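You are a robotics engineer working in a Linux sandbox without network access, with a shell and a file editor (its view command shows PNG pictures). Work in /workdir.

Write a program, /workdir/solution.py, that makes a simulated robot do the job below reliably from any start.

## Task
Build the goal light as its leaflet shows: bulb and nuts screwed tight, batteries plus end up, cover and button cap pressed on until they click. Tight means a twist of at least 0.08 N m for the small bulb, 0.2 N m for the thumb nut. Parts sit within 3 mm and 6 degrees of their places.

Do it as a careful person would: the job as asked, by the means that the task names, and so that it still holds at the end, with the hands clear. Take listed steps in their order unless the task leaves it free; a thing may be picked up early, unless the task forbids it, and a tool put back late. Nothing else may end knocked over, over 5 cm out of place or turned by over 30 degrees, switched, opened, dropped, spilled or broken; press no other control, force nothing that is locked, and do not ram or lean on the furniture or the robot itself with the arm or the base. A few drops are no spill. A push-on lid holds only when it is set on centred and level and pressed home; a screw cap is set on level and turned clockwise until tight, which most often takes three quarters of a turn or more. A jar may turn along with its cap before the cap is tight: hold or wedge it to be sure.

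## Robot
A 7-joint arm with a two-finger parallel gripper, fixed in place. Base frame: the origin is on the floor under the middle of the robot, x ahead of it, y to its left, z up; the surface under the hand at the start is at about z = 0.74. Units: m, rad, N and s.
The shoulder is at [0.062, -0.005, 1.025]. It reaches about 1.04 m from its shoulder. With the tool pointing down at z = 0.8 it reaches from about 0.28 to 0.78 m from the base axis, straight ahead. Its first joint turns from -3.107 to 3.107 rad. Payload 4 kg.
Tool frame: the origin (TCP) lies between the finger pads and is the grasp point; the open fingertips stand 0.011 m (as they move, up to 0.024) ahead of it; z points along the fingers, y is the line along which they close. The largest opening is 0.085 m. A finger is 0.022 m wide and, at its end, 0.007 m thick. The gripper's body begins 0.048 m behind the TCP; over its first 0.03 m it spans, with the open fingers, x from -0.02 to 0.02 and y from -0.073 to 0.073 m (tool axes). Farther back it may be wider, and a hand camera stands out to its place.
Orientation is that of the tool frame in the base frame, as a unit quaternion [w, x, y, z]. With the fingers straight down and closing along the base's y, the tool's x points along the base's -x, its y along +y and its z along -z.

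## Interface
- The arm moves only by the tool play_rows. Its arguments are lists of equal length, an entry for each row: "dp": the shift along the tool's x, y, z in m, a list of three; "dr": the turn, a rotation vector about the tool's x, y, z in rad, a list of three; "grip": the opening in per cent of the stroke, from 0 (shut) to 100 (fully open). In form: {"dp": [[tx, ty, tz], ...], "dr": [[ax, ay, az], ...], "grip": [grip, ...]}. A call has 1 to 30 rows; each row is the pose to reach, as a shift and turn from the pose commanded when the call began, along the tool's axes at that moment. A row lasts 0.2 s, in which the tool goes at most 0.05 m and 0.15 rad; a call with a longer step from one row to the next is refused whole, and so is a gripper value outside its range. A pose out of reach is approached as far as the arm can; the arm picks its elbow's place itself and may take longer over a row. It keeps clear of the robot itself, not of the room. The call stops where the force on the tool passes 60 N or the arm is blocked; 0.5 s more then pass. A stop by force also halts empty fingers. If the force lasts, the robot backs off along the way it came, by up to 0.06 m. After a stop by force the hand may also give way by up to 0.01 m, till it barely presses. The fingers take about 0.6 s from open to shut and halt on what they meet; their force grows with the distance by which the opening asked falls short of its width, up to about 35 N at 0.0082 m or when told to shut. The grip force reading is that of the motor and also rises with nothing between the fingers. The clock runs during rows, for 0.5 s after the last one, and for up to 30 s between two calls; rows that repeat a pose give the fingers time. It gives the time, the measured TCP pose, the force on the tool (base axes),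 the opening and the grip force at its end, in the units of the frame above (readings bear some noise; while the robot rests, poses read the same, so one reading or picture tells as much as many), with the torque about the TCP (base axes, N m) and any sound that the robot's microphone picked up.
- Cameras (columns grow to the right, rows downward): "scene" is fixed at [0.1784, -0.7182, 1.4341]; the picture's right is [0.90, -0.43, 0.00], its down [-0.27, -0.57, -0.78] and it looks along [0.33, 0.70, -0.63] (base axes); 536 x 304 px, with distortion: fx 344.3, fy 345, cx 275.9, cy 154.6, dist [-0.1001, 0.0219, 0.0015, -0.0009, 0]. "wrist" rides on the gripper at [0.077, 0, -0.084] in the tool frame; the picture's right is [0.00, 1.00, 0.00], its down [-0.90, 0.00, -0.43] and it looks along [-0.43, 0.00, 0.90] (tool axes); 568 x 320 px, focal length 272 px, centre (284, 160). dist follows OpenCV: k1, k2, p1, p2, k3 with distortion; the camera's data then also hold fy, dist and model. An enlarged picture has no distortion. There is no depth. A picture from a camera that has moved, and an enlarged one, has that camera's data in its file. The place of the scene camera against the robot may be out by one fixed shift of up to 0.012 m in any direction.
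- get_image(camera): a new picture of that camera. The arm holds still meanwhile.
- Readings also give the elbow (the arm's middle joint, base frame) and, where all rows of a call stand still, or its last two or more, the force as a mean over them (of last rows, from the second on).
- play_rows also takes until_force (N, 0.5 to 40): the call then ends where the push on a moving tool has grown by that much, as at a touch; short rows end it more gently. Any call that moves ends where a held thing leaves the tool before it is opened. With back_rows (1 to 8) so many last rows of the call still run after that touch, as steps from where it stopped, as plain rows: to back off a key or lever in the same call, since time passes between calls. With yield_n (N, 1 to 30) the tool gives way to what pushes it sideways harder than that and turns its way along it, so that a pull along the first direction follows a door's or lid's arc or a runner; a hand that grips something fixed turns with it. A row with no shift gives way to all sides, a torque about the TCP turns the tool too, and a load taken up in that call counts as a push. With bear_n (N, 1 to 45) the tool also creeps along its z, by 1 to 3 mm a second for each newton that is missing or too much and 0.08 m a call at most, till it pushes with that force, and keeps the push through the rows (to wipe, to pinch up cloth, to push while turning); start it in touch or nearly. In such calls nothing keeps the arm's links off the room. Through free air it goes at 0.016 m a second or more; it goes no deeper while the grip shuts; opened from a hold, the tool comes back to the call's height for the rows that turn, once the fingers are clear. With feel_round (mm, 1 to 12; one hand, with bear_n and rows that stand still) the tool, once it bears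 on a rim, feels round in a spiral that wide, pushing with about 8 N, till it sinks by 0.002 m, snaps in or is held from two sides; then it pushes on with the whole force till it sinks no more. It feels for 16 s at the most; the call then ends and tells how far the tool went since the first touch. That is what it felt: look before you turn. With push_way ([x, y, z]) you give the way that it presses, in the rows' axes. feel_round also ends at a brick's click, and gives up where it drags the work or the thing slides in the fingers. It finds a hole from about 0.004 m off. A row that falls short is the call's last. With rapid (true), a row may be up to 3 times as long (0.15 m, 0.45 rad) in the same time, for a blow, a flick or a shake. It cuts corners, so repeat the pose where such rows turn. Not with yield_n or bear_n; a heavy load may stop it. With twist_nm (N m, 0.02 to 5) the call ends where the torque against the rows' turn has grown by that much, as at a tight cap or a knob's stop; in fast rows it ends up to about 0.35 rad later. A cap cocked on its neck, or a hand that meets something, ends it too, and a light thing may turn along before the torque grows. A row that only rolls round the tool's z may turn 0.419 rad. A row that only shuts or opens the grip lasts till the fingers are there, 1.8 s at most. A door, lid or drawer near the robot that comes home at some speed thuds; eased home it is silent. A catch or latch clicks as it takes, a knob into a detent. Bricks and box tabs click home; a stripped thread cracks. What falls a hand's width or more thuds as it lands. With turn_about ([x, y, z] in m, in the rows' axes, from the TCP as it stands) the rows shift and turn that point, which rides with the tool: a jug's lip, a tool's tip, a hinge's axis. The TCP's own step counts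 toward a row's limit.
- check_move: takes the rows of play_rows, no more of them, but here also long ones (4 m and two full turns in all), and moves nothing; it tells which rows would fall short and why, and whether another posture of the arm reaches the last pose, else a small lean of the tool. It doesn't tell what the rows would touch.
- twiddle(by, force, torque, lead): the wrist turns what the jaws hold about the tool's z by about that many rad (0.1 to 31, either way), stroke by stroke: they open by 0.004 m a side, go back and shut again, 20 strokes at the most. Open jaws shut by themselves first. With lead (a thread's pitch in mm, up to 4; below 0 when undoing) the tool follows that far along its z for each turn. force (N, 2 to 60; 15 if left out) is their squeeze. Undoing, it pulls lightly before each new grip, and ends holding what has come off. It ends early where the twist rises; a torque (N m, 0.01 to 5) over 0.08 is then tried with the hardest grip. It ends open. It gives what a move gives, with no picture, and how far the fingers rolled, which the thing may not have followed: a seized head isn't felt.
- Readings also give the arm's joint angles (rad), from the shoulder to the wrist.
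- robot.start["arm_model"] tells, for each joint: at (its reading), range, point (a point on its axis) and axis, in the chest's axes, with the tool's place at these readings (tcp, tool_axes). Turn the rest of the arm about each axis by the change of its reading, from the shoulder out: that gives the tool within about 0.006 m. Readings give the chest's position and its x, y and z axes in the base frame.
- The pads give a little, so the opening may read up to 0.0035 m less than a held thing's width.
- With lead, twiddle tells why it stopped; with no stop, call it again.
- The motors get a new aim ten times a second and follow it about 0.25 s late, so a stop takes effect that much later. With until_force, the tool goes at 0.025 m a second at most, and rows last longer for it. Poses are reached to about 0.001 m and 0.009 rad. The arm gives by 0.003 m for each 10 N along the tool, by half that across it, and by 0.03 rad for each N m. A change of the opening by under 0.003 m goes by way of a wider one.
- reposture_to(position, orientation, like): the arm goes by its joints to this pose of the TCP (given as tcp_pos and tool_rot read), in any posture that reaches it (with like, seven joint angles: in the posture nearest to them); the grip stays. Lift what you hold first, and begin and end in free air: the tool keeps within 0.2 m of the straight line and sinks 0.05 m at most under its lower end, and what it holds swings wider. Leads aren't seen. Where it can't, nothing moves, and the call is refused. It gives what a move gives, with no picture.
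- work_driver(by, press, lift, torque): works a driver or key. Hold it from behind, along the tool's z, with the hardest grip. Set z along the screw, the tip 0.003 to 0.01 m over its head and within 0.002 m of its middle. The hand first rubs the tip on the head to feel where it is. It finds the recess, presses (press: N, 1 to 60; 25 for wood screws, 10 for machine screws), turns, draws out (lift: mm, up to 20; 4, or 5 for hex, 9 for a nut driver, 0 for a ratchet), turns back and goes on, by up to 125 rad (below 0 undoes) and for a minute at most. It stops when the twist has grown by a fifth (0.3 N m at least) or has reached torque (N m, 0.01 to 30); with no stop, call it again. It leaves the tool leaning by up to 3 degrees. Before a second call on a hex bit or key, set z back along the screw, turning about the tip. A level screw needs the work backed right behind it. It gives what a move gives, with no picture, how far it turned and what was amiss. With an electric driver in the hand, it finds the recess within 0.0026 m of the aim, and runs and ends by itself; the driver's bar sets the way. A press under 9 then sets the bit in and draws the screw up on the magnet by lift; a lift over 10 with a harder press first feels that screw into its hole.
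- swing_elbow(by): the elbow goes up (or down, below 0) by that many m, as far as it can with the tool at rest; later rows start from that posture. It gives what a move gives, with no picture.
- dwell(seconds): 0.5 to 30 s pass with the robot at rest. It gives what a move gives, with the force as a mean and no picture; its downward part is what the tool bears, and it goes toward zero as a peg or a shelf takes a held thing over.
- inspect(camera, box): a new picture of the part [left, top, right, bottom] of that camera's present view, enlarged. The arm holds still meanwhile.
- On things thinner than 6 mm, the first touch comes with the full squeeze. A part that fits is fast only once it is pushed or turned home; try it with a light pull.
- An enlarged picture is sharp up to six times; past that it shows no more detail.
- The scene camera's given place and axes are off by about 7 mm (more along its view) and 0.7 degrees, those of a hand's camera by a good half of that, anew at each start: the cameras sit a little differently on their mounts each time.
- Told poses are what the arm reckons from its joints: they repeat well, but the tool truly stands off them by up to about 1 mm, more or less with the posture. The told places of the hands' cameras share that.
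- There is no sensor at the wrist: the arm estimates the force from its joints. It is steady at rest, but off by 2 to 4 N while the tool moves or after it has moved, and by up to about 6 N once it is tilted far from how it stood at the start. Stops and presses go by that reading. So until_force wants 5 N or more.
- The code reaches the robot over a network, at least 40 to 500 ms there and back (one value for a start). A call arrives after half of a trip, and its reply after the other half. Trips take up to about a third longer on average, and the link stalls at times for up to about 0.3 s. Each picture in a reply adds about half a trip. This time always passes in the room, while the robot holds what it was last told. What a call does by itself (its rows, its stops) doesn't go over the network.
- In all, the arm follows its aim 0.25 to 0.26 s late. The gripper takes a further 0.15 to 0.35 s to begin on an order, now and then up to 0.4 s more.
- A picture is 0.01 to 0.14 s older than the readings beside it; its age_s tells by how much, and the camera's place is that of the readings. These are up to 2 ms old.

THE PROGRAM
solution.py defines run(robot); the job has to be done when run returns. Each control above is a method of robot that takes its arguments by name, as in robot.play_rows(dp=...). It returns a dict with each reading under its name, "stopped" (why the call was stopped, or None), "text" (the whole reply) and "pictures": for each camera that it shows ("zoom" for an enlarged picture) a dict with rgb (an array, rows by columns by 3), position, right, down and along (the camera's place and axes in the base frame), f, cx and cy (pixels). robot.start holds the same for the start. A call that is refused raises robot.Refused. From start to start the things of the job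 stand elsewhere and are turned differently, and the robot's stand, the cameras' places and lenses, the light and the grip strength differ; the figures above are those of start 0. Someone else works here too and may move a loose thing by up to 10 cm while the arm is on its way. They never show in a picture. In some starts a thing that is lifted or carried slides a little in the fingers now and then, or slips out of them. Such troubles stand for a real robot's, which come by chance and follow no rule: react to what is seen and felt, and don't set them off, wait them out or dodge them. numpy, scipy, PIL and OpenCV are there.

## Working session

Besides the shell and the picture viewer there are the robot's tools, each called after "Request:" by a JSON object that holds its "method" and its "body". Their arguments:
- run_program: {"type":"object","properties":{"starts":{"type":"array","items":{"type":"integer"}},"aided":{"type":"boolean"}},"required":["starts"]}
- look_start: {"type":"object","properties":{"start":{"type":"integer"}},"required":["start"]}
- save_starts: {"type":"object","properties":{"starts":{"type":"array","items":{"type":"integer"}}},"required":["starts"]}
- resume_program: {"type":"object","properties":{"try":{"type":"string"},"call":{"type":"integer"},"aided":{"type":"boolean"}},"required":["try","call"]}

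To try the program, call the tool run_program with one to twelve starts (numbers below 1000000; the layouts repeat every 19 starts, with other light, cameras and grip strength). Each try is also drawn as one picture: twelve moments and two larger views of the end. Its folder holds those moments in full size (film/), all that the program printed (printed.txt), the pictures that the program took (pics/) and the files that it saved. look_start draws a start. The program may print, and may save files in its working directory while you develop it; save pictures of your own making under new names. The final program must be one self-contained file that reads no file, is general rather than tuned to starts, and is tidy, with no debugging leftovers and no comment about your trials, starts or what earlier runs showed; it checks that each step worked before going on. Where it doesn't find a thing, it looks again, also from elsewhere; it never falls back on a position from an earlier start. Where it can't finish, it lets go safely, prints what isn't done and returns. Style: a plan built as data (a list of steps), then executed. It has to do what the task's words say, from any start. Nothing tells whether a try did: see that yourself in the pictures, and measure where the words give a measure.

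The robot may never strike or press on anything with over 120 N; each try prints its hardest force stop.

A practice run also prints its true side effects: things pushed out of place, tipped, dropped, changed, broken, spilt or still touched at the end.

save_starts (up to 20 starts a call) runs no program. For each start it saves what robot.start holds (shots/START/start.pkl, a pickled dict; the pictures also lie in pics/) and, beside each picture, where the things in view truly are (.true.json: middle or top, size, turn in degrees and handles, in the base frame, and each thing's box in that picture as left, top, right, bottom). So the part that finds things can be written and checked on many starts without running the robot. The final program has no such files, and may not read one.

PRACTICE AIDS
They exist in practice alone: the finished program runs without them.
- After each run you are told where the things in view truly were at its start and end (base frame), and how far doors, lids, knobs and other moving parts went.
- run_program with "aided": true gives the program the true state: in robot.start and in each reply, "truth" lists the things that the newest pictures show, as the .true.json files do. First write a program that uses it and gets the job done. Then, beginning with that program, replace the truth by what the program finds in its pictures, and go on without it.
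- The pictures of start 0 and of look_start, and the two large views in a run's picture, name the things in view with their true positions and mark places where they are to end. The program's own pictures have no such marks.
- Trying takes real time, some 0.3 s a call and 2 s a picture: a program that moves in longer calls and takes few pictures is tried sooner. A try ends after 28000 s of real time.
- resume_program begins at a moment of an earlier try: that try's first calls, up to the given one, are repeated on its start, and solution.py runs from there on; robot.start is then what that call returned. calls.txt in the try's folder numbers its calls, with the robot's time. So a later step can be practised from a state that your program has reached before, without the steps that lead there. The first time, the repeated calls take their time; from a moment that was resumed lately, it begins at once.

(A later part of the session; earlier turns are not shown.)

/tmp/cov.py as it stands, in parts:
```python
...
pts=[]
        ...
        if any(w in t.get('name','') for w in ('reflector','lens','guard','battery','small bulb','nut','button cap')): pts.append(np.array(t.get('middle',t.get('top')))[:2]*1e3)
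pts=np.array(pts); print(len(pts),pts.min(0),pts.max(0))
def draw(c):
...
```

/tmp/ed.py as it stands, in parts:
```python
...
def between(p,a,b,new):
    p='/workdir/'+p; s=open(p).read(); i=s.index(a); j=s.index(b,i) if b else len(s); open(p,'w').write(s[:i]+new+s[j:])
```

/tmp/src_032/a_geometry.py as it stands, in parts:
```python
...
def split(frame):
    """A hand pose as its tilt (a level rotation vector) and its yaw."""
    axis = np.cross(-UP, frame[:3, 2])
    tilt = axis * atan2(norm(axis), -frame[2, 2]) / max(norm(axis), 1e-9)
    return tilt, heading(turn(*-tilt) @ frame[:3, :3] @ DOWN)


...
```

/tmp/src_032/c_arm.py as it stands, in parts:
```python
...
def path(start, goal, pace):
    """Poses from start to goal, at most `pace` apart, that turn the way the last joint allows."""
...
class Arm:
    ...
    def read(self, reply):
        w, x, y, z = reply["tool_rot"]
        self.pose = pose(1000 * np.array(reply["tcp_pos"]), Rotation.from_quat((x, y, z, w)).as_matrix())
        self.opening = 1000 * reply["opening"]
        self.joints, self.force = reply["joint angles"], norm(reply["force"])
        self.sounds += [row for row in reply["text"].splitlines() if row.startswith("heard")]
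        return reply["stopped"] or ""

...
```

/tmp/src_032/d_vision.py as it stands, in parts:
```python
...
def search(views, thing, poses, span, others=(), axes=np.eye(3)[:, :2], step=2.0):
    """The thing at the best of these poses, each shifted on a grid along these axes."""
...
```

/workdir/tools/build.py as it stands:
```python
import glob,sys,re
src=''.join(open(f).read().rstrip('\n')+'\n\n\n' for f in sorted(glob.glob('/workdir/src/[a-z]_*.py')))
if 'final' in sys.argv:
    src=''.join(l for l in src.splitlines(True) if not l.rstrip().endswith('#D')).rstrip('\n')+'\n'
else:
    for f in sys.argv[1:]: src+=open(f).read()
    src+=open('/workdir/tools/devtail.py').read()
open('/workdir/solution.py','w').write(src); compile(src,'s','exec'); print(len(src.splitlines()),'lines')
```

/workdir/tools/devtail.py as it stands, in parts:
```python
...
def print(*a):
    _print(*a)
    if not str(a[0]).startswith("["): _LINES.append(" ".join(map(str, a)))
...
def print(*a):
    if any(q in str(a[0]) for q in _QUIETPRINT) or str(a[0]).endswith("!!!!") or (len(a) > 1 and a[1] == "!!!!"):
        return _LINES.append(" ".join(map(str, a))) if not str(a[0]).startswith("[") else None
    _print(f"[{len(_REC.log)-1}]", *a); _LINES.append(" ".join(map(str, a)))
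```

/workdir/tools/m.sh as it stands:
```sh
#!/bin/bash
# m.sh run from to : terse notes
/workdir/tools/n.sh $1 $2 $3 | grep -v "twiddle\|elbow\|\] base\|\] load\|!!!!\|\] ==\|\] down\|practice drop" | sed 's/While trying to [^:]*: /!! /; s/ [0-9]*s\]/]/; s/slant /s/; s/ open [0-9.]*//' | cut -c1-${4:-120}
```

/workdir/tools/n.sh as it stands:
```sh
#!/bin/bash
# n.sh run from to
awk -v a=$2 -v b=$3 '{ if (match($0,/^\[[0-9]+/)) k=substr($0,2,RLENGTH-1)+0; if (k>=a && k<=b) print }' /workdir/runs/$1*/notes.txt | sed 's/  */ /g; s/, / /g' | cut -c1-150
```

View /workdir/view/a.png

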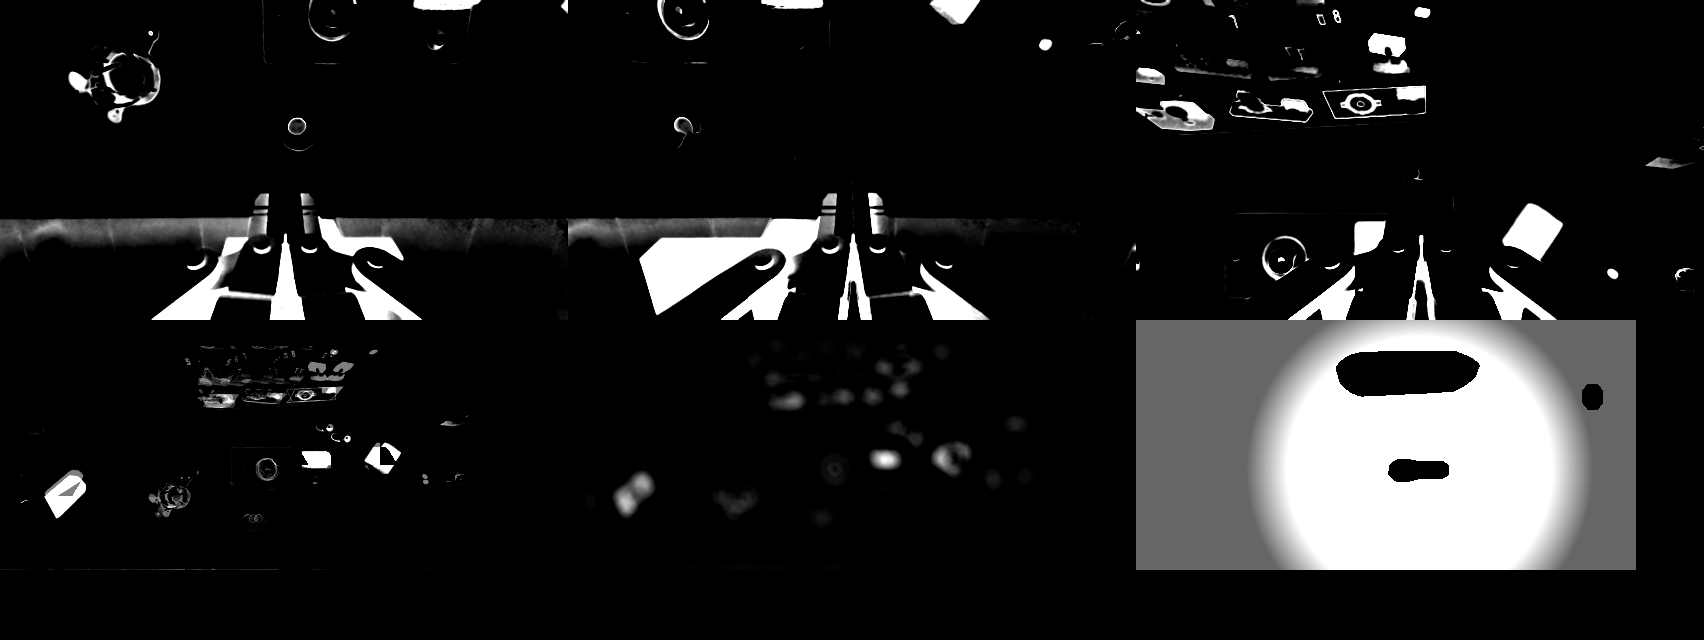

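```bash
cd /workdir; python3 - <<'E'
s=open('/tmp/cov.py').read()
i=s.index('pts=[]'); j=s.index('pts=np.array(pts)')
s=s[:i]+'''pts=[]
for f in glob.glob('/workdir/runs/0[23]*/log.pkl')[:0]: pass
for f in glob.glob('/workdir/shots/*/pics/*.true.json'):
    d=json.load(open(f))
    for t in (d if isinstance(d,list) else d.get('things',[])):
        m=[v for k,v in t.items() if k.startswith(('middle','top','pos')) and isinstance(v,list) and len(v)==3]
        if m and any(w in t.get('name','') for w in ('reflector','lens','guard','battery','small bulb','nut','button cap')): pts.append(np.array(m[0])[:2]*1e3)
print(t)
'''+s[j:]
open('/tmp/cov.py','w').write(s)
E
tools/py /tmp/cov.py
```

```text
{'name': 'goal light base', 'centre': [0.62, -0.013, 0.769], 'size': [0.275, 0.12, 0.058], 'yaw': -90.0, 'tilt': 0, 'foot_top_z': [0.74, 0.798], 'box': [254, 123, 325, 206]}Traceback (most recent call last):
  File "/tmp/cov.py", line 18, in <module>
    pts=np.array(pts); print(len(pts),pts.min(0),pts.max(0))
                                      ~~~~~~~^^^
    return umr_minimum(a, axis, None, out, keepdims, initial, where)
ValueError: zero-size array to reduction operation minimum which has no identity
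```

```bash
cd /workdir; sed -i "s/('middle','top','pos')/('centre',)/; /^print(t)/d" /tmp/cov.py; tools/py /tmp/cov.py
```

```text
780 [ 334. -392.] [864. 587.]
```

View /workdir/view/a.png

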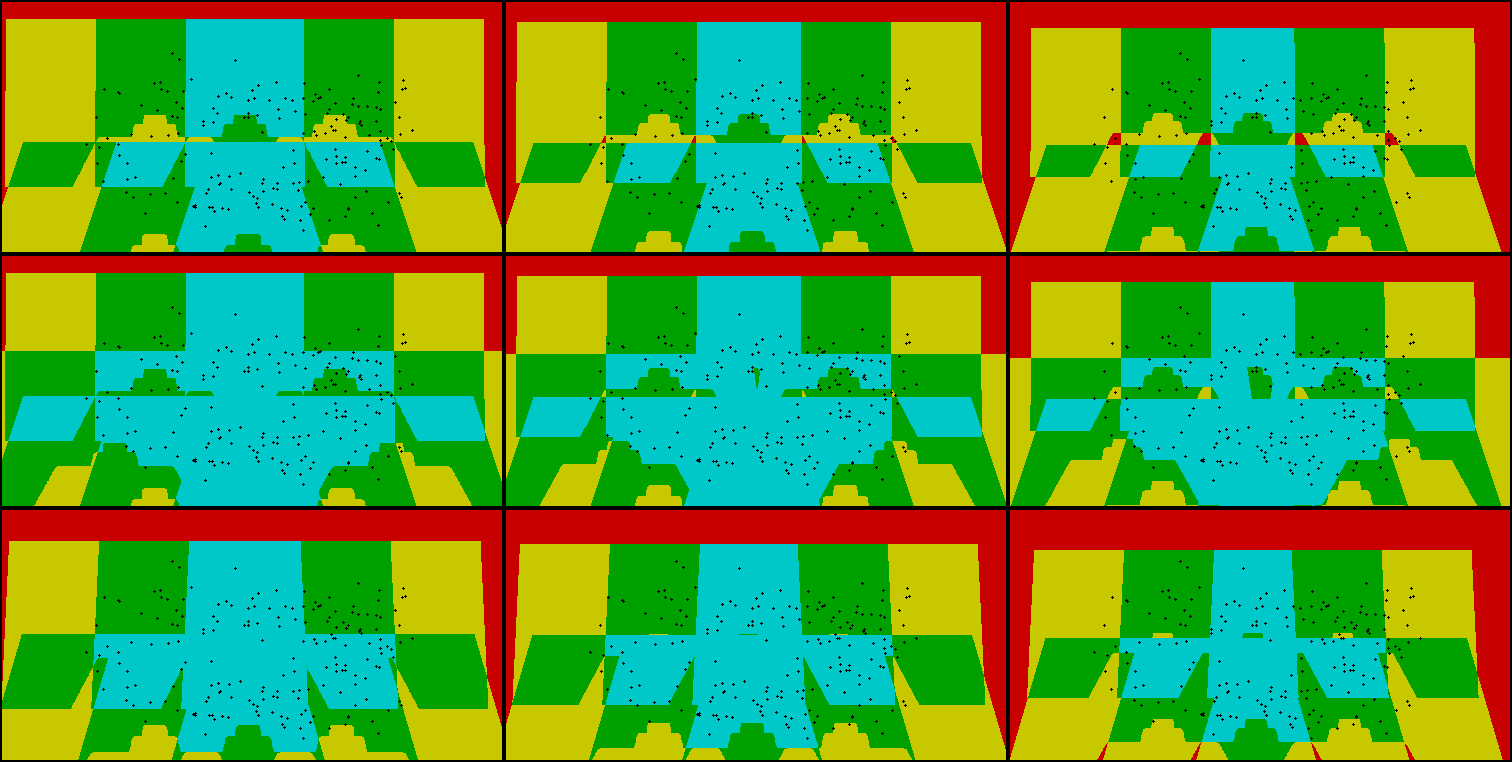

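```bash
cd /workdir; cat > /tmp/e.py <<'E'
from ed import *
between('src/g_builder.py','STATIONS = ','HOME = ','''STATIONS = ((510, 100, 0.12), (510, -180, 0.12), (560, -330, 0.3), (720, -160, 0.44),
            (720, 110, 0.44), (720, 380, 0.44), (560, 500, 0.3), (510, 380, 0.12))
''')
E
tools/py /tmp/e.py; cat > /tmp/t.py <<'E'
from load import *
import re,os
for f in sorted(glob.glob('/workdir/runs/0[123]*')):
    if not os.path.exists(f+'/log.pkl') or not os.path.exists(f+'/notes.txt'): continue
    txt=open(f+'/notes.txt').read()
    if 'left the tool' not in txt: continue
    log=pickle.load(open(f+'/log.pkl','rb')); lines=txt.splitlines()
    idx=lambda l:int(re.match(r'\[(\d+)',l).group(1)) if re.match(r'\[(\d+)',l) else None
    for i,(n,kw,o) in enumerate(log):
        if isinstance(o,dict) and 'left the tool' in (o.get('stopped') or ''):
            prev=[p for _,_,p in log[:i] if isinstance(p,dict) and 'tcp_pos' in p][-1]
            took=[l for l in lines if ' take ' in l and idx(l) is not None and idx(l)<i][-1]; name=took.split('take ')[1].split(' slant')[0]
            nxt=[l for l in lines if 'confirm '+name in l and idx(l)>i]
            tk=[l for l in lines if 'take '+name in l and idx(l)>i]
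            p=np.array(o['tcp_pos'])*1e3; d=p-np.array(prev['tcp_pos'])*1e3
            q=np.array(eval(re.search(r'\[[-\d., ]+\]',nxt[0][nxt[0].index('confirm'):]).group(0))) if nxt else None
            u=d[:2]/max(norm(d[:2]),1e-6)
            print(f[14:],name,'at',p.round(),'moved',d.round(),o['stopped'][11:17],'-> along/across',None if q is None else (round((q-p[:2])@u),round(u[0]*(q-p[:2])[1]-u[1]*(q-p[:2])[0])),tk[0].split('slant')[1][:5] if tk else '')
E
tools/py /tmp/t.py
```

```text
020_start6 lens at [468.  60. 902.] moved [ -1.   0. 111.] row 6: -> along/across (-42, -55)  1.57
020_start6 lens at [531. 131. 831.] moved [-0.  0. -0.] row 1: -> along/across (27, 46)  1.57
020_start8 button cap at [533.  -5. 841.] moved [-17. 279. -20.] row 10 -> along/across None 
021_start8 thumb nut at [474. -35. 863.] moved [-0. -1. 96.] row 5: -> along/across (8, -1)  0.0 
022_start14 battery at [603. -88. 882.] moved [67. 76. -0.] row 7: -> along/across (-72, 6)  1.57
022_start14 battery at [ 539. -192.  892.] moved [ 0.  0. -0.] row 1: -> along/across (4, -1)  1.57
022_start15 thumb nut at [ 705. -232.  927.] moved [  0.  -1. 160.] row 8: -> along/across (-2, -4)  0.0 
022_start15 battery at [ 702. -284.  892.] moved [-1. -0. 95.] row 5: -> along/across (-7, -3)  0.0 
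022_start15 battery at [ 707. -279.  893.] moved [ 0. -0. 96.] row 5: -> along/across (-66, 23)  1.57
022_start15 battery at [ 589. -355. 1030.] moved [-31. -81.  -1.] row 11 -> along/across (-57, -29)  0.0 
023_start38 thumb nut at [ 546. -293.  839.] moved [ 0.  0. 72.] row 4: -> along/across (3, -2)  0.0 
023_start38 battery at [425. -70. 882.] moved [ 6.  0. -0.] row 2: -> along/across (-5, 5)  0.0 
027_start44 lens at [836. 301. 842.] moved [-7. -5. -2.] row 2: -> along/across (3, -1)  1.57
027_start45 guard at [ 504.  457. 1004.] moved [ -0.   1. 138.] row 7: -> along/across (0, -1)  0.0 
029_start50 battery at [577. -12. 881.] moved [ 31. 122.  -0.] row 9: -> along/across (-48, 17)  1.57
029_start50 battery at [466. -99. 823.] moved [-0.  0. -0.] row 1: -> along/across (19, -25)  0.0 
029_start50 battery at [597.  27. 891.] moved [165. 248.  -1.] row 12 -> along/across (-102, -18)  1.57
029_start50 battery cover at [ 631. -104.  882.] moved [-0.  0. -0.] row 1: -> along/across (-1, -1)  0.0 
029_start50 battery cover at [619. -45. 882.] moved [-14.  58.   0.] row 11 -> along/across (-27, 0)  0.0 
032_start54 battery at [ 589. -298.  910.] moved [  1.  -0. 143.] row 8: -> along/across (-29, 34)  1.57
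032_start55 battery at [510. 145. 882.] moved [ 0. -0. -0.] row 1: -> along/across (-18, 6)  1.57
032_start57 battery at [418. -70. 882.] moved [ 0.  0. -0.] row 1: -> along/across (23, -17)  1.57
032_start58 guard at [ 504.  456. 1015.] moved [ -1.   0. 148.] row 7: -> along/across (-7, 4)  0.0 
032_start60 guard at [377. 133. 992.] moved [ -0.  -0. 125.] row 7: -> along/across (-6, 11)  0.0 
032_start60 guard at [ 386.  124. 1014.] moved [ -0.   0. 147.] row 7: -> along/across (-1, 10)  0.0 
032_start60 battery at [ 473. -176.  904.] moved [ -0.   0. 108.] row 6: -> along/across (-2, 1)  0.0 
```

```bash
cd /workdir; python3 tools/build.py; cp -r src /tmp/src_033
```

```text
1838 lines
```

Request:
{"method": "run_program", "body": {"starts": [62,63,64,65,66,67,68,69,70,71,72]}}

```text
start 62: the program ran to its end; ended at 1099 s after 491 calls; force stops 0; side effects: none; picture: runs/033_start62/film.png
truly, at the start (base frame, m): lamp reflector middle [0.441, 0.394, 0.768], turned 180.0 degrees; red lens middle [0.864, 0.328, 0.786], turned 158.0 degrees; wire guard middle [0.617, 0.391, 0.798], turned 98.0 degrees; blue battery middle [0.672, -0.199, 0.765], turned 6.0 degrees; blue battery middle [0.779, -0.292, 0.765], turned 89.0 degrees; small bulb middle [0.493, 0.211, 0.764], turned -76.0 degrees; thumb nut middle [0.723, 0.036, 0.747], turned -13.0 degrees; thumb nut middle [0.494, -0.126, 0.747], turned 156.0 degrees; battery cover middle [0.578, -0.335, 0.758], turned 96.0 degrees; yellow button cap middle [0.612, -0.192, 0.749], turned 60.0 degrees; bulb rest middle [0.585, 0.235, 0.749], turned -90.0 degrees; goal light base middle [0.62, 0.037, 0.769], turned -90.0 degrees
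truly, at the end (base frame, m): red lens middle [0.62, 0.086, 0.814], turned 179.0 degrees; wire guard middle [0.621, 0.085, 0.826], turned 90.0 degrees; thumb nut middle [0.62, 0.156, 0.779], turned 102.0 degrees; thumb nut middle [0.619, 0.016, 0.779], turned 89.0 degrees; battery cover middle [0.649, -0.057, 0.807], turned 90.0 degrees; yellow button cap middle [0.587, -0.056, 0.781], turned 82.0 degrees; goal light base middle [0.62, 0.038, 0.769], turned -90.0 degrees; bulb rest middle [0.585, 0.235, 0.749], turned -90.0 degrees; goal light leaflet middle [0.861, 0.023, 0.873], turned -89.0 degrees
truly, parts that move: neck spring turns from 0 (shut) to 10 (open) degrees: 0 at the start, 0 to 0 on the way, 0 at the end
[144] While trying to set the guard: no guard is where one was expected.
[374] While trying to put in the second battery: a move was cut short (stopped in row 8: the held thing left the tool; the commanded pose is now the measured one).
[491] cpu 242 sim 1099 calls 492

start 63: the program ran to its end; ended at 1076 s after 474 calls; force stops 0; side effects: none; picture: runs/033_start63/film.png
truly, at the start (base frame, m): lamp reflector middle [0.662, 0.235, 0.768], turned 36.0 degrees; red lens middle [0.848, 0.307, 0.786], turned 91.0 degrees; wire guard middle [0.444, 0.227, 0.798], turned -88.0 degrees; blue battery middle [0.722, -0.094, 0.765], turned -130.0 degrees; blue battery middle [0.662, -0.236, 0.765], turned -113.0 degrees; small bulb middle [0.843, 0.14, 0.764], turned 165.0 degrees; thumb nut middle [0.589, -0.298, 0.747], turned -19.0 degrees; thumb nut middle [0.759, -0.372, 0.747], turned 146.0 degrees; battery cover middle [0.672, -0.354, 0.758], turned -71.0 degrees; yellow button cap middle [0.385, -0.273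, 0.749], turned 55.0 degrees; bulb rest middle [0.585, 0.185, 0.749], turned -90.0 degrees; goal light base middle [0.62, -0.013, 0.769], turned -90.0 degrees
truly, at the end (base frame, m): red lens middle [0.619, 0.035, 0.814], turned 118.0 degrees; wire guard middle [0.62, 0.036, 0.826], turned -90.0 degrees; thumb nut middle [0.62, 0.105, 0.779], turned 105.0 degrees; thumb nut middle [0.619, -0.035, 0.779], turned 78.0 degrees; battery cover middle [0.648, -0.107, 0.807], turned -91.0 degrees; yellow button cap middle [0.586, -0.106, 0.781], turned 92.0 degrees; goal light base middle [0.619, -0.012, 0.769], turned -91.0 degrees; bulb rest middle [0.585, 0.185, 0.749], turned -90.0 degrees
truly, parts that move: neck spring turns from 0 (shut) to 10 (open) degrees: 0 at the start, 0 to 0 on the way, 0 at the end
[109] While trying to set the reflector: the reflector does not sit in its place.
[159] While trying to set the lens: no lens is where one was expected.
[474] cpu 177 sim 1076 calls 475

start 64: the program ran to its end; ended at 1053 s after 448 calls; force stops 0; side effects: none; picture: runs/033_start64/film.png
truly, at the start (base frame, m): lamp reflector middle [0.731, 0.081, 0.768], turned 80.0 degrees; red lens middle [0.752, 0.342, 0.786], turned -27.0 degrees; wire guard middle [0.536, 0.552, 0.798], turned 91.0 degrees; blue battery middle [0.647, -0.148, 0.765], turned -2.0 degrees; blue battery middle [0.487, 0.056, 0.765], turned 94.0 degrees; small bulb middle [0.744, 0.167, 0.764], turned 163.0 degrees; thumb nut middle [0.375, -0.001, 0.747], turned 155.0 degrees; thumb nut middle [0.656, -0.234, 0.747], turned 149.0 degrees; battery cover middle [0.365, -0.142, 0.758], turned 137.0 degrees; yellow button cap middle [0.729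, -0.065, 0.749], turned -97.0 degrees; bulb rest middle [0.585, 0.285, 0.749], turned -90.0 degrees
truly, at the end (base frame, m): red lens middle [0.618, 0.135, 0.814], turned -44.0 degrees; wire guard middle [0.619, 0.135, 0.826], turned 90.0 degrees; thumb nut middle [0.619, 0.205, 0.779], turned -112.0 degrees; thumb nut middle [0.618, 0.065, 0.779], turned 86.0 degrees; battery cover middle [0.648, -0.007, 0.807], turned 90.0 degrees; yellow button cap middle [0.586, -0.007, 0.781], turned -90.0 degrees; goal light base middle [0.619, 0.088, 0.769], turned -90.0 degrees; bulb rest middle [0.585, 0.285, 0.749], turned -90.0 degrees
truly, parts that move: neck spring turns from 0 (shut) to 10 (open) degrees: 0 at the start, 0 to 0 on the way, 0 at the end
[87] While trying to set the reflector: no reflector is where one was expected.
[448] cpu 362 sim 1053 calls 449

start 65: the program ran to its end; ended at 911 s after 410 calls; force stops 0; side effects: none; picture: runs/033_start65/film.png
truly, at the start (base frame, m): lamp reflector middle [0.405, 0.265, 0.768], turned -3.0 degrees; red lens middle [0.701, 0.297, 0.786], turned -105.0 degrees; wire guard middle [0.558, 0.486, 0.798], turned -105.0 degrees; blue battery middle [0.622, -0.356, 0.765], turned -138.0 degrees; blue battery middle [0.45, 0.056, 0.765], turned 126.0 degrees; small bulb middle [0.474, 0.185, 0.764], turned 113.0 degrees; thumb nut middle [0.68, 0.073, 0.747], turned -4.0 degrees; thumb nut middle [0.475, -0.035, 0.747], turned 23.0 degrees; battery cover middle [0.556, -0.163, 0.758], turned 150.0 degrees; yellow button cap middle [0.55, -0.285, 0.749], turned 71.0 degrees; bulb rest middle [0.535, 0.285, 0.749], turned -90.0 degrees; goal light base middle [0.57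, 0.087, 0.769], turned -90.0 degrees
truly, at the end (base frame, m): red lens middle [0.569, 0.135, 0.814], turned -128.0 degrees; wire guard middle [0.57, 0.135, 0.826], turned -90.0 degrees; thumb nut middle [0.57, 0.205, 0.779], turned -42.0 degrees; thumb nut middle [0.569, 0.065, 0.779], turned -55.0 degrees; battery cover middle [0.598, -0.007, 0.807], turned 90.0 degrees; yellow button cap middle [0.536, -0.006, 0.781], turned 101.0 degrees; goal light base middle [0.569, 0.088, 0.769], turned -90.0 degrees; bulb rest middle [0.535, 0.285, 0.749], turned -90.0 degrees; goal light leaflet middle [0.858, 0.027, 0.873], turned -95.0 degrees
truly, parts that move: neck spring turns from 0 (shut) to 10 (open) degrees: 0 at the start, 0 to 0 on the way, 0 at the end
[176] While trying to screw on the first nut: the fingers did not close on the thumb nut.
[410] cpu 76 sim 911 calls 411

start 66: the program ran to its end; ended at 1723 s after 758 calls; force stops 0; side effects: none; picture: runs/033_start66/film.png
truly, at the start (base frame, m): lamp reflector middle [0.397, 0.161, 0.768], turned -159.0 degrees; red lens middle [0.786, 0.27, 0.786], turned -137.0 degrees; wire guard middle [0.54, 0.301, 0.798], turned 1.0 degrees; blue battery middle [0.4, 0.001, 0.765], turned -62.0 degrees; blue battery middle [0.618, -0.264, 0.765], turned 2.0 degrees; small bulb middle [0.671, 0.007, 0.764], turned -91.0 degrees; thumb nut middle [0.57, -0.257, 0.747], turned 58.0 degrees; thumb nut middle [0.496, -0.222, 0.747], turned 154.0 degrees; battery cover middle [0.783, -0.364, 0.758], turned 67.0 degrees; yellow button cap middle [0.444, -0.353, 0.749], turned -59.0 degrees; goal light base middle [0.57, -0.013, 0.769], turned -90.0 degrees; neck spring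 middle [0.55, -0.535, 0.855], turned to 0.0 degrees (shut 0.0, open 10.0); tiny puck middle [0.535, -0.46, 0.745], turned -90.0 degrees
truly, at the end (base frame, m): red lens middle [0.567, 0.034, 0.814], turned -116.0 degrees; wire guard middle [0.567, 0.034, 0.826], turned -91.0 degrees; thumb nut middle [0.566, -0.035, 0.779], turned -11.0 degrees; thumb nut middle [0.568, 0.105, 0.779], turned -83.0 degrees; battery cover middle [0.595, -0.108, 0.807], turned 89.0 degrees; yellow button cap middle [0.533, -0.107, 0.781], turned -13.0 degrees; goal light base middle [0.566, -0.013, 0.769], turned -91.0 degrees; bulb rest middle [0.535, 0.185, 0.749], turned -90.0 degrees; goal light leaflet middle [0.826, -0.012, 0.873], turned -94.0 degrees
truly, parts that move: neck spring turns from 0 (shut) to 10 (open) degrees: 0 at the start, 0 to 0 on the way, 0 at the end
[37] While trying to screw in the bulb: no bulb is where one was expected.
[73] While trying to screw in the bulb: the fingers met something on their way to the bulb.
[101] While trying to screw in the bulb: there is no way to take hold of the bulb.
[137] While trying to screw in the bulb: the fingers met something on their way to the bulb.
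[174] While trying to screw in the bulb: the fingers met something on their way to the bulb.
[210] While trying to screw in the bulb: the fingers met something on their way to the bulb.
[241] While trying to screw in the bulb: no bulb is where one was expected.
[629] While trying to press on the cover: a move was cut short (stopped in row 9: the held thing left the tool; the commanded pose is now the measured one).
[657] While trying to press on the cover: the battery cover does not click.
[758] cpu 303 sim 1723 calls 759

start 67: the program ran to its end; ended at 1213 s after 544 calls; force stops 0; side effects: none; picture: runs/033_start67/film.png
truly, at the start (base frame, m): lamp reflector middle [0.458, 0.221, 0.768], turned 154.0 degrees; red lens middle [0.695, 0.373, 0.786], turned -67.0 degrees; wire guard middle [0.494, 0.438, 0.798], turned 14.0 degrees; blue battery middle [0.437, 0.084, 0.765], turned -4.0 degrees; blue battery middle [0.681, -0.07, 0.765], turned -95.0 degrees; small bulb middle [0.582, 0.547, 0.764], turned -56.0 degrees; thumb nut middle [0.684, 0.101, 0.747], turned 174.0 degrees; thumb nut middle [0.453, -0.049, 0.747], turned 0.0 degrees; battery cover middle [0.553, -0.19, 0.758], turned -43.0 degrees; yellow button cap middle [0.397, -0.2, 0.749], turned 87.0 degrees; neck spring middle [0.55, -0.385, 0.855], turned to 0.0 degrees (shut 0.0, open 10.0); goalie body middle [0.544, -0.385, 0.786], turned -90.0 degrees; tiny puck middle [0.535, -0.31, 0.745], turned -90.0 degrees; bobblehead plinth middle [0.555, -0.5, 0.752], turned -90.0 degrees
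truly, at the end (base frame, m): red lens middle [0.569, 0.185, 0.814], turned -105.0 degrees; wire guard middle [0.57, 0.185, 0.826], turned -90.0 degrees; thumb nut middle [0.57, 0.256, 0.779], turned -165.0 degrees; thumb nut middle [0.569, 0.116, 0.779], turned -58.0 degrees; battery cover middle [0.598, 0.043, 0.807], turned -90.0 degrees; yellow button cap middle [0.536, 0.044, 0.781], turned 113.0 degrees; goal light base middle [0.569, 0.138, 0.769], turned -90.0 degrees; bulb rest middle [0.535, 0.335, 0.749], turned -90.0 degrees; goal light leaflet middle [0.863, 0.117, 0.873], turned -90.0 degrees
truly, parts that move: neck spring turns from 0 (shut) to 10 (open) degrees: 0 at the start, 0 to 0 on the way, 0 at the end
[225] While trying to screw on the second nut: a move was cut short (stopped in row 5: the held thing left the tool; the commanded pose is now the measured one).
[339] While trying to put in the second battery: a move was cut short (stopped in row 10: the held thing left the tool; the commanded pose is now the measured one).
[407] While trying to put in the second battery: a move was cut short (stopped in row 11: the held thing left the tool; the commanded pose is now the measured one).
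[544] cpu 124 sim 1213 calls 545

start 68: the program ran to its end; ended at 1345 s after 485 calls; force stops 0; side effects: none; picture: runs/033_start68/film.png
truly, at the start (base frame, m): lamp reflector middle [0.562, 0.29, 0.768], turned 69.0 degrees; red lens middle [0.621, 0.45, 0.786], turned 152.0 degrees; wire guard middle [0.433, 0.444, 0.798], turned -84.0 degrees; blue battery middle [0.682, -0.186, 0.765], turned 163.0 degrees; blue battery middle [0.707, -0.256, 0.765], turned -78.0 degrees; small bulb middle [0.628, 0.057, 0.764], turned 169.0 degrees; thumb nut middle [0.35, -0.291, 0.747], turned 64.0 degrees; thumb nut middle [0.632, -0.098, 0.747], turned -155.0 degrees; battery cover middle [0.539, -0.183, 0.758], turned 175.0 degrees; yellow button cap middle [0.365, -0.056, 0.749], turned 135.0 degrees; goal light base middle [0.52, 0.087, 0.769], turned -90.0 degrees; goal light leaflet middle [0.811, 0.102, 0.873], turned -81.0 degrees; bulb rest middle [0.485, 0.285, 0.749], turned -90.0 degrees
truly, at the end (base frame, m): red lens middle [0.515, 0.138, 0.814], turned 122.0 degrees; wire guard middle [0.515, 0.139, 0.826], turned -90.0 degrees; thumb nut middle [0.515, 0.068, 0.779], turned 26.0 degrees; thumb nut middle [0.516, 0.208, 0.779], turned -55.0 degrees; battery cover middle [0.545, -0.004, 0.807], turned 90.0 degrees; yellow button cap middle [0.483, -0.003, 0.781], turned 143.0 degrees; goal light base middle [0.515, 0.091, 0.769], turned -90.0 degrees; goal light leaflet middle [0.811, 0.102, 0.873], turned -81.0 degrees; bulb rest middle [0.485, 0.285, 0.749], turned -90.0 degrees
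truly, parts that move: neck spring turns from 0 (shut) to 10 (open) degrees: 0 at the start, 0 to 0 on the way, 0 at the end
[73] While trying to set the reflector: no reflector is where one was expected.
[112] While trying to set the reflector: the fingers did not close on the reflector.
[151] While trying to set the reflector: the fingers did not close on the reflector.
[485] cpu 300 sim 1344 calls 486

start 69: the program ran to its end; ended at 869 s after 376 calls; force stops 0; side effects: none; picture: runs/033_start69/film.png
truly, at the start (base frame, m): lamp reflector middle [0.403, 0.26, 0.768], turned 91.0 degrees; red lens middle [0.7, 0.206, 0.786], turned -177.0 degrees; wire guard middle [0.593, 0.587, 0.798], turned -32.0 degrees; blue battery middle [0.432, -0.221, 0.765], turned -11.0 degrees; blue battery middle [0.546, -0.134, 0.765], turned 40.0 degrees; small bulb middle [0.536, 0.464, 0.764], turned 155.0 degrees; thumb nut middle [0.473, 0.188, 0.747], turned 28.0 degrees; thumb nut middle [0.334, -0.064, 0.747], turned -74.0 degrees; battery cover middle [0.618, -0.103, 0.758], turned 82.0 degrees; yellow button cap middle [0.429, 0.072, 0.749], turned -160.0 degrees; goal light base middle [0.57, 0.137, 0.769], turned -90.0 degrees; neck spring middle [0.55, -0.385, 0.855], turned to 0.0 degrees (shut 0.0, open 10.0); tiny puck middle [0.535, -0.31, 0.745], turned -90.0 degrees
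truly, at the end (base frame, m): red lens middle [0.568, 0.185, 0.814], turned 33.0 degrees; wire guard middle [0.568, 0.185, 0.826], turned -90.0 degrees; thumb nut middle [0.568, 0.255, 0.779], turned -30.0 degrees; thumb nut middle [0.568, 0.115, 0.779], turned -143.0 degrees; battery cover middle [0.598, 0.043, 0.807], turned 90.0 degrees; yellow button cap middle [0.536, 0.043, 0.781], turned -168.0 degrees; goal light base middle [0.568, 0.138, 0.769], turned -90.0 degrees; goal light leaflet middle [0.861, 0.094, 0.873], turned -95.0 degrees; bulb rest middle [0.535, 0.335, 0.749], turned -90.0 degrees
truly, parts that move: neck spring turns from 0 (shut) to 10 (open) degrees: 0 at the start, 0 to 0 on the way, 0 at the end
[376] cpu 56 sim 869 calls 377

start 70: the program ran to its end; ended at 966 s after 411 calls; force stops 0; side effects: none; picture: runs/033_start70/film.png
truly, at the start (base frame, m): lamp reflector middle [0.345, 0.228, 0.768], turned 10.0 degrees; red lens middle [0.758, 0.533, 0.786], turned -158.0 degrees; wire guard middle [0.481, 0.536, 0.798], turned 157.0 degrees; blue battery middle [0.73, -0.111, 0.765], turned 13.0 degrees; blue battery middle [0.724, 0.101, 0.765], turned -42.0 degrees; small bulb middle [0.75, 0.295, 0.764], turned -18.0 degrees; thumb nut middle [0.504, 0.125, 0.747], turned -129.0 degrees; thumb nut middle [0.523, -0.004, 0.747], turned -175.0 degrees; battery cover middle [0.66, -0.283, 0.758], turned -114.0 degrees; yellow button cap middle [0.578, -0.161, 0.749], turned 44.0 degrees
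truly, at the end (base frame, m): red lens middle [0.618, 0.185, 0.814], turned 143.0 degrees; wire guard middle [0.618, 0.186, 0.826], turned 90.0 degrees; thumb nut middle [0.618, 0.255, 0.779], turned -37.0 degrees; thumb nut middle [0.618, 0.115, 0.779], turned 96.0 degrees; battery cover middle [0.647, 0.043, 0.807], turned 90.0 degrees; yellow button cap middle [0.586, 0.043, 0.782], turned 64.0 degrees; goal light base middle [0.618, 0.138, 0.769], turned -90.0 degrees; bulb rest middle [0.585, 0.335, 0.749], turned -90.0 degrees
truly, parts that move: neck spring turns from 0 (shut) to 10 (open) degrees: 0 at the start, 0 to 0 on the way, 0 at the end
[107] While trying to set the reflector: the reflector does not sit in its place.
[411] cpu 150 sim 966 calls 412

start 71: the program ran to its end; ended at 1010 s after 405 calls; force stops 0; side effects: none; picture: runs/033_start71/film.png
truly, at the start (base frame, m): lamp reflector middle [0.498, 0.191, 0.768], turned 139.0 degrees; red lens middle [0.777, 0.363, 0.786], turned 90.0 degrees; wire guard middle [0.747, 0.489, 0.798], turned -3.0 degrees; blue battery middle [0.714, -0.161, 0.765], turned 64.0 degrees; blue battery middle [0.536, -0.163, 0.765], turned 162.0 degrees; small bulb middle [0.732, 0.152, 0.764], turned 12.0 degrees; thumb nut middle [0.697, -0.297, 0.747], turned 149.0 degrees; thumb nut middle [0.448, 0.097, 0.747], turned 121.0 degrees; battery cover middle [0.401, -0.199, 0.758], turned 159.0 degrees; yellow button cap middle [0.724, -0.033, 0.749], turned 146.0 degrees; bulb rest middle [0.585, 0.235, 0.749], turned -90.0 degrees; goal light base middle [0.62, 0.037, 0.769], turned -90.0 degrees
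truly, at the end (base frame, m): red lens middle [0.618, 0.085, 0.814], turned 129.0 degrees; wire guard middle [0.618, 0.085, 0.826], turned -90.0 degrees; thumb nut middle [0.618, 0.015, 0.779], turned 83.0 degrees; thumb nut middle [0.618, 0.155, 0.779], turned -161.0 degrees; battery cover middle [0.648, -0.057, 0.807], turned 90.0 degrees; yellow button cap middle [0.586, -0.057, 0.781], turned -63.0 degrees; goal light base middle [0.618, 0.037, 0.769], turned -90.0 degrees; bulb rest middle [0.585, 0.235, 0.749], turned -90.0 degrees; goal light leaflet middle [0.888, -0.014, 0.873], turned -88.0 degrees
truly, parts that move: neck spring turns from 0 (shut) to 10 (open) degrees: 0 at the start, 0 to 0 on the way, 0 at the end
[405] cpu 66 sim 1010 calls 406

start 72: the program ran to its end; ended at 1761 s after 740 calls; force stops 0; side effects: none; picture: runs/033_start72/film.png
truly, at the start (base frame, m): lamp reflector middle [0.737, 0.191, 0.768], turned -1.0 degrees; red lens middle [0.402, 0.207, 0.786], turned 110.0 degrees; wire guard middle [0.675, 0.328, 0.798], turned 28.0 degrees; blue battery middle [0.703, -0.283, 0.765], turned 169.0 degrees; blue battery middle [0.734, -0.115, 0.765], turned 135.0 degrees; small bulb middle [0.729, -0.011, 0.764], turned -124.0 degrees; thumb nut middle [0.705, -0.231, 0.747], turned -155.0 degrees; thumb nut middle [0.61, -0.318, 0.747], turned -110.0 degrees; battery cover middle [0.524, -0.221, 0.758], turned 126.0 degrees; yellow button cap middle [0.758, -0.362, 0.749], turned -138.0 degrees; goal light base middle [0.62, -0.013, 0.769], turned -90.0 degrees; bulb rest middle [0.585, 0.185, 0.749], turned -90.0 degrees; goal light leaflet middle [0.902, -0.088, 0.873], turned -96.0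 degrees
truly, at the end (base frame, m): red lens middle [0.619, 0.036, 0.814], turned 79.0 degrees; wire guard middle [0.62, 0.036, 0.826], turned -90.0 degrees; thumb nut middle [0.619, 0.106, 0.779], turned 23.0 degrees; thumb nut middle [0.619, -0.034, 0.779], turned -164.0 degrees; battery cover middle [0.649, -0.106, 0.807], turned 90.0 degrees; yellow button cap middle [0.587, -0.106, 0.781], turned -101.0 degrees; goal light base middle [0.619, -0.012, 0.769], turned -90.0 degrees; bulb rest middle [0.585, 0.185, 0.749], turned -90.0 degrees
truly, parts that move: neck spring turns from 0 (shut) to 10 (open) degrees: 0 at the start, 0 to 0 on the way, 0 at the end
[37] While trying to screw in the bulb: no bulb is where one was expected.
[380] While trying to put in the first battery: a move was cut short (stopped in row 7: the held thing left the tool; the commanded pose is now the measured one).
[449] While trying to put in the first battery: a move was cut short (stopped in row 1: the held thing left the tool; the commanded pose is now the measured one).
[518] While trying to put in the first battery: a move was cut short (stopped in row 8: the held thing left the tool; the commanded pose is now the measured one).
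[585] While trying to put in the second battery: a move was cut short (stopped in row 5: the held thing left the tool; the commanded pose is now the measured one).
[740] cpu 211 sim 1761 calls 741
```

```bash
cd /workdir; tools/m.sh 033_start66 25 310 135; echo ......; tools/n.sh 033_start66 612 730 | grep -v "elbow"
```

```text
[31] calibrated True [569.76 35.11] [-2.97 2.84 1.27]
[31] found n cap:1.44 rest:1.42 cover:1.35 lens:1.30 b nut:1.30 b nut:1.27 ector:1.25 bulb:1.20 ttery:1.12 ttery:1.12 guard:1.09
[31] take bulb s0.0 tilt 0.0 roll 2.74 w 28 back 0.0 room 5.51 leaves 0 direct
[34] confirm bulb [671.1 7.17] 0.69 1.38
[37] confirm bulb [665.32 5.66] 0.03 5.98
!! no bulb is where one was expected.
[55] found n cap:1.49 rest:1.49 lens:1.37 cover:1.36 b nut:1.35 b nut:1.33 ector:1.26 ttery:1.22 ttery:1.15 guard:1.15 bulb:1.17?L1.6
[65] identify bulb [651.08 83.03 753.97] 1.19/s1.57/z0 1.07/s1.31/z0 0.98/s1.57/z0 0.83/s0.00/z0 | 1.22/s1.60/z0 1.21/s1.60/z0 0.85/s0.
[65] take bulb s1.57 tilt 0.07 roll 0.13 w 47.7 back 5.0 room -0.74 leaves 1.31 
[68] confirm bulb [644.64 106.02] 0.63 0.27
[71] confirm bulb [644.79 105.73] 0.65 0.48
!! the fingers met something on their way to the bulb.
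[91] found n cap:1.48 rest:1.48 b nut:1.37 lens:1.36 cover:1.32 b nut:1.31 ector:1.24 ttery:1.18 guard:1.10 ttery:1.08 bulb:1.08?L1.6
[101] identify bulb [651.18 83.11 753.97] 1.20/s1.57/z0 1.13/s1.31/z0 0.85/s3.14/z0 0.81/s0.00/z0 | 1.20/s1.51/z0 1.23/s1.59/z0 1.19/s1
!! there is no way to take hold of the bulb.
[119] found rest:1.50 n cap:1.47 cover:1.36 lens:1.36 b nut:1.34 b nut:1.29 ector:1.24 ttery:1.22 guard:1.15 ttery:1.11 bulb:1.16?L1.6
[129] identify bulb [651.3 83.25 753.97] 1.19/s1.57/z0 1.08/s1.31/z0 0.81/s0.00/z0 0.80/s3.14/z0 | 1.19/s1.58/z0 1.20/s1.55/z0 0.90/s1.
[129] take bulb s1.57 tilt 0.42 roll 1.73 w 28 back 5.0 room -0.75 leaves 1.31 
[132] confirm bulb [644.93 105.98] 0.47 0.42
[135] confirm bulb [644.9 105.89] 0.47 0.1
!! the fingers met something on their way to the bulb.
[156] found n cap:1.49 rest:1.49 lens:1.37 b nut:1.36 cover:1.36 b nut:1.35 ector:1.26 ttery:1.19 guard:1.13 ttery:1.11 bulb:1.10?L1.6
[166] identify bulb [651.02 83.05 753.97] 1.18/s1.57/z0 1.08/s1.31/z0 0.97/s1.57/z0 0.82/s0.00/z0 | 1.19/s1.62/z0 1.18/s1.57/z0 0.97/s1
[166] take bulb s1.57 tilt 0.17 roll 0.11 w 47.7 back 5.0 room -0.89 leaves 1.31 
[169] confirm bulb [644.88 106.16] 0.62 0.26
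[172] confirm bulb [644.93 106.37] 0.65 0.24
!! the fingers met something on their way to the bulb.
[192] found rest:1.49 n cap:1.48 lens:1.37 cover:1.35 b nut:1.29 b nut:1.26 ector:1.24 ttery:1.18 ttery:1.11 guard:1.10 bulb:1.06?L1.6
[202] identify bulb [651.33 83.22 753.97] 1.20/s1.57/z0 1.09/s1.31/z0 1.00/s1.57/z0 0.82/s0.00/z0 | 1.22/s1.61/z0 1.20/s1.57/z0 1.21/s1
[202] take bulb s1.57 tilt 0.07 roll 0.11 w 47.7 back 5.0 room 1.06 leaves 1.31 
[205] confirm bulb [645.12 106.09] 0.63 0.43
[208] confirm bulb [644.96 105.94] 0.65 0.24
!! the fingers met something on their way to the bulb.
[228] found rest:1.50 n cap:1.48 cover:1.36 b nut:1.34 b nut:1.33 lens:1.23 ector:1.22 ttery:1.19 guard:1.16 ttery:1.20? bulb:1.18?L1.6
[238] identify bulb [620.08 -261.74 769.35] 0.80/s0.00/z0 0.77/s1.57/z0 0.74/s1.31/z0 0.73/s1.31/z0 | 1.06/s0.27/z4 1.07/s0.24/z5 0.65/
[238] take bulb s0.24 tilt 0.14 roll 0.98 w 28 back 0.0 room 20.65 leaves 0 
[241] confirm bulb [624.1 -259.66] 0.38 1.33
!! no bulb is where one was expected.
[259] found rest:1.47 n cap:1.47 lens:1.39 b nut:1.35 b nut:1.34 cover:1.34 ector:1.24 guard:1.11 ttery:1.06 ttery:1.19? bulb:1.06?L1.6
[268] identify bulb [651.11 83.09 754.52] 1.10/s1.31/z0 1.03/s1.57/z0 1.00/s1.57/z0 0.96/s1.31/z0 | 1.24/s1.60/z0 1.01/s1.25/z0 1.22/s1
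[268] take bulb s1.6 tilt 0.19 roll 0.12 w 47.7 back 5.0 room -0.7 leaves 1.31 
[271] confirm bulb [645.07 106.51] 0.62 0.51
[274] confirm bulb [645.3 106.49] 0.64 0.25
[277] closed 48.3 [-0.99 -0.01 -0.04]
[283] put down [639.03 225.35 747.49] 1.31 741.07
[292] identify bulb [657.54 209.97 752.53] 1.29/s1.31/z0 1.15/s1.57/z0 0.89/s1.57/z0 0.87/s1.31/z0 | 1.29/s1.30/z0 1.29/s1.30/z0 1.27/s
[292] take bulb s1.31 tilt 0.47 roll 2.09 w 28 back 5.0 room 13.55 leaves 0 
[295] confirm bulb [643.34 227.92] 0.65 0.33
[298] confirm bulb [643.45 227.69] 0.64 0.36
[301] closed 27.7 [0.18 -0.06 0.74]
[308] put down [413.91 -122.51 740.7] 0.1 740.03
......
[612 1423s] load 0.87 [0.0 0.1 -0.2 0.0 -0.1] | 0.87 [0.1 0.2 -0.4 0.0 -0.1] 76.8 
[615 1427s] load 0.74 [-0.0 0.0 -0.0 -0.0 -0.0] | 0.59 [26.1 -0.1 -34.9 149.7 0.1] 76.8 
[617 1433s] put down [612.52 -318.18 740.06] 0.0 740.01
[617 1433s] take battery cover slant 0.0 tilt 0.0 roll -1.44 w 46.5 open 64.5 back 0 room 40.0 leaves 0 direct
[620 1439s] confirm battery cover [612.91 -318.32] 0.84 0.49
[623 1442s] confirm battery cover [612.86 -317.95] 0.86 0.38
[626 1446s] closed 46.7 [0.64 -0.05 -0.06]
[627 1446s] load 0.84 [0.1 0.0 0.0 0.3 -0.4] | 0.84 [0.1 0.0 0.2 0.5 -0.5] 46.7 
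[629 1451s] !!!!
While trying to press on the cover: a move was cut short (stopped in row 9: the held thing left the tool; the commanded pose is now the measured one).
[629 1451s] == press on the cover
[647 1475s] found n cap:1.47 rest:1.46 cover:1.40?
[650 1506s] base 0.83 [-0.24 0.8] -9.48
[650 1506s] seat 0.41 [0.1 -0.0 -2.8 -3.2 2.0 -0.4] | 0.43 [-5.6 2.9 8.4 0.9 -0.1 -0.2] 0.25
[653 1516s] pressed on top 41.5 ['heard: thud']
[657 1525s] pressed on top 41.5 ['heard: thud']
[657 1525s] !!!!
While trying to press on the cover: the battery cover does not click.
[657 1525s] == press on the cover
[676 1553s] found n cap:1.51 rest:1.48 cover:1.39?
[679 1577s] base 0.82 [0.04 0.26] -10.5
[679 1577s] seat 0.34 [-0.1 0.2 -1.6 -1.8 2.5 1.2] | 0.43 [-5.4 3.0 8.6 0.2 0.1 -0.0] 0.20999999344348907
[689 1595s] identify battery cover [626.02 -195.58 758.5] 1.46/s0.00/z0 1.16/s3.14/z0 0.87/s1.57/z0 0.86/s1.57/z0 | 1.45/s0.01/z0 1.45/s0.01/z0 1.16/s
[689 1595s] take battery cover slant 0.0 tilt 0.0 roll -0.36 w 76.9 open 85.2 back 0 room 18.5 leaves 0 
[692 1632s] confirm battery cover [626.35 -195.0] 0.85 0.68
[695 1634s] confirm battery cover [625.86 -195.04] 0.86 0.51
[698 1639s] closed 77.1 [0.34 -0.16 -0.06]
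[699 1639s] load 0.85 [0.2 0.0 0.1 -0.8 0.0] | 0.85 [0.1 0.0 0.2 -1.1 0.1] 77.1 
[702 1642s] load 0.82 [-0.1 0.0 0.2 -0.2 -0.0] | 0.77 [16.7 0.0 14.8 115.8 0.1] 77.1 
[704 1648s] put down [629.46 -245.97 740.29] 0.0 740.25
[704 1648s] take battery cover slant 0.0 tilt 0.0 roll -1.56 w 46.5 open 64.5 back 0 room 40.0 leaves 0 direct
[707 1654s] confirm battery cover [629.72 -246.09] 0.85 0.31
[710 1657s] confirm battery cover [629.91 -245.76] 0.87 0.49
[713 1661s] closed 47.1 [-0.21 -0.24 0.14]
[714 1661s] load 0.85 [0.4 0.0 0.0 0.4 -0.1] | 0.85 [0.5 0.0 0.0 0.7 -0.1] 47.1 
[717 1666s] base 0.5 [-0.22 -0.09] -13.07
[717 1666s] load 0.79 [-0.0 -0.0 0.1 -0.2 0.2] | 0.79 [-0.1 0.0 0.1 -0.4 0.1] 47.1 
[720 1670s] base 0.7 [-0.03 0.22] -12.93
[720 1670s] load 0.75 [-0.0 -0.0 0.1 -0.0 -0.0] | 0.75 [-0.0 0.0 0.1 -0.1 -0.1] 46.7 
[723 1675s] down 49.09 [0.52 -0.16] []
[724 1678s] pressed 47.89 ['heard: snap']
[727 1681s] base 0.74 [0.16 -0.11] -10.62
[727 1681s] seat 0.75 [0.1 -0.2 -0.2 0.3 0.1 -0.1] | 0.75 [0.1 -0.3 -0.2 0.2 0.1 -0.2] 0.3799999952316284
[727 1681s] == press on the button cap
[727 1681s] take button cap slant 0.0 tilt 0.0 roll -0.04 w 40 open 58 back 0.0 room 40.0 leaves 0 direct
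[730 1687s] confirm button cap [444.01 -352.59] 0.88 0.41
```

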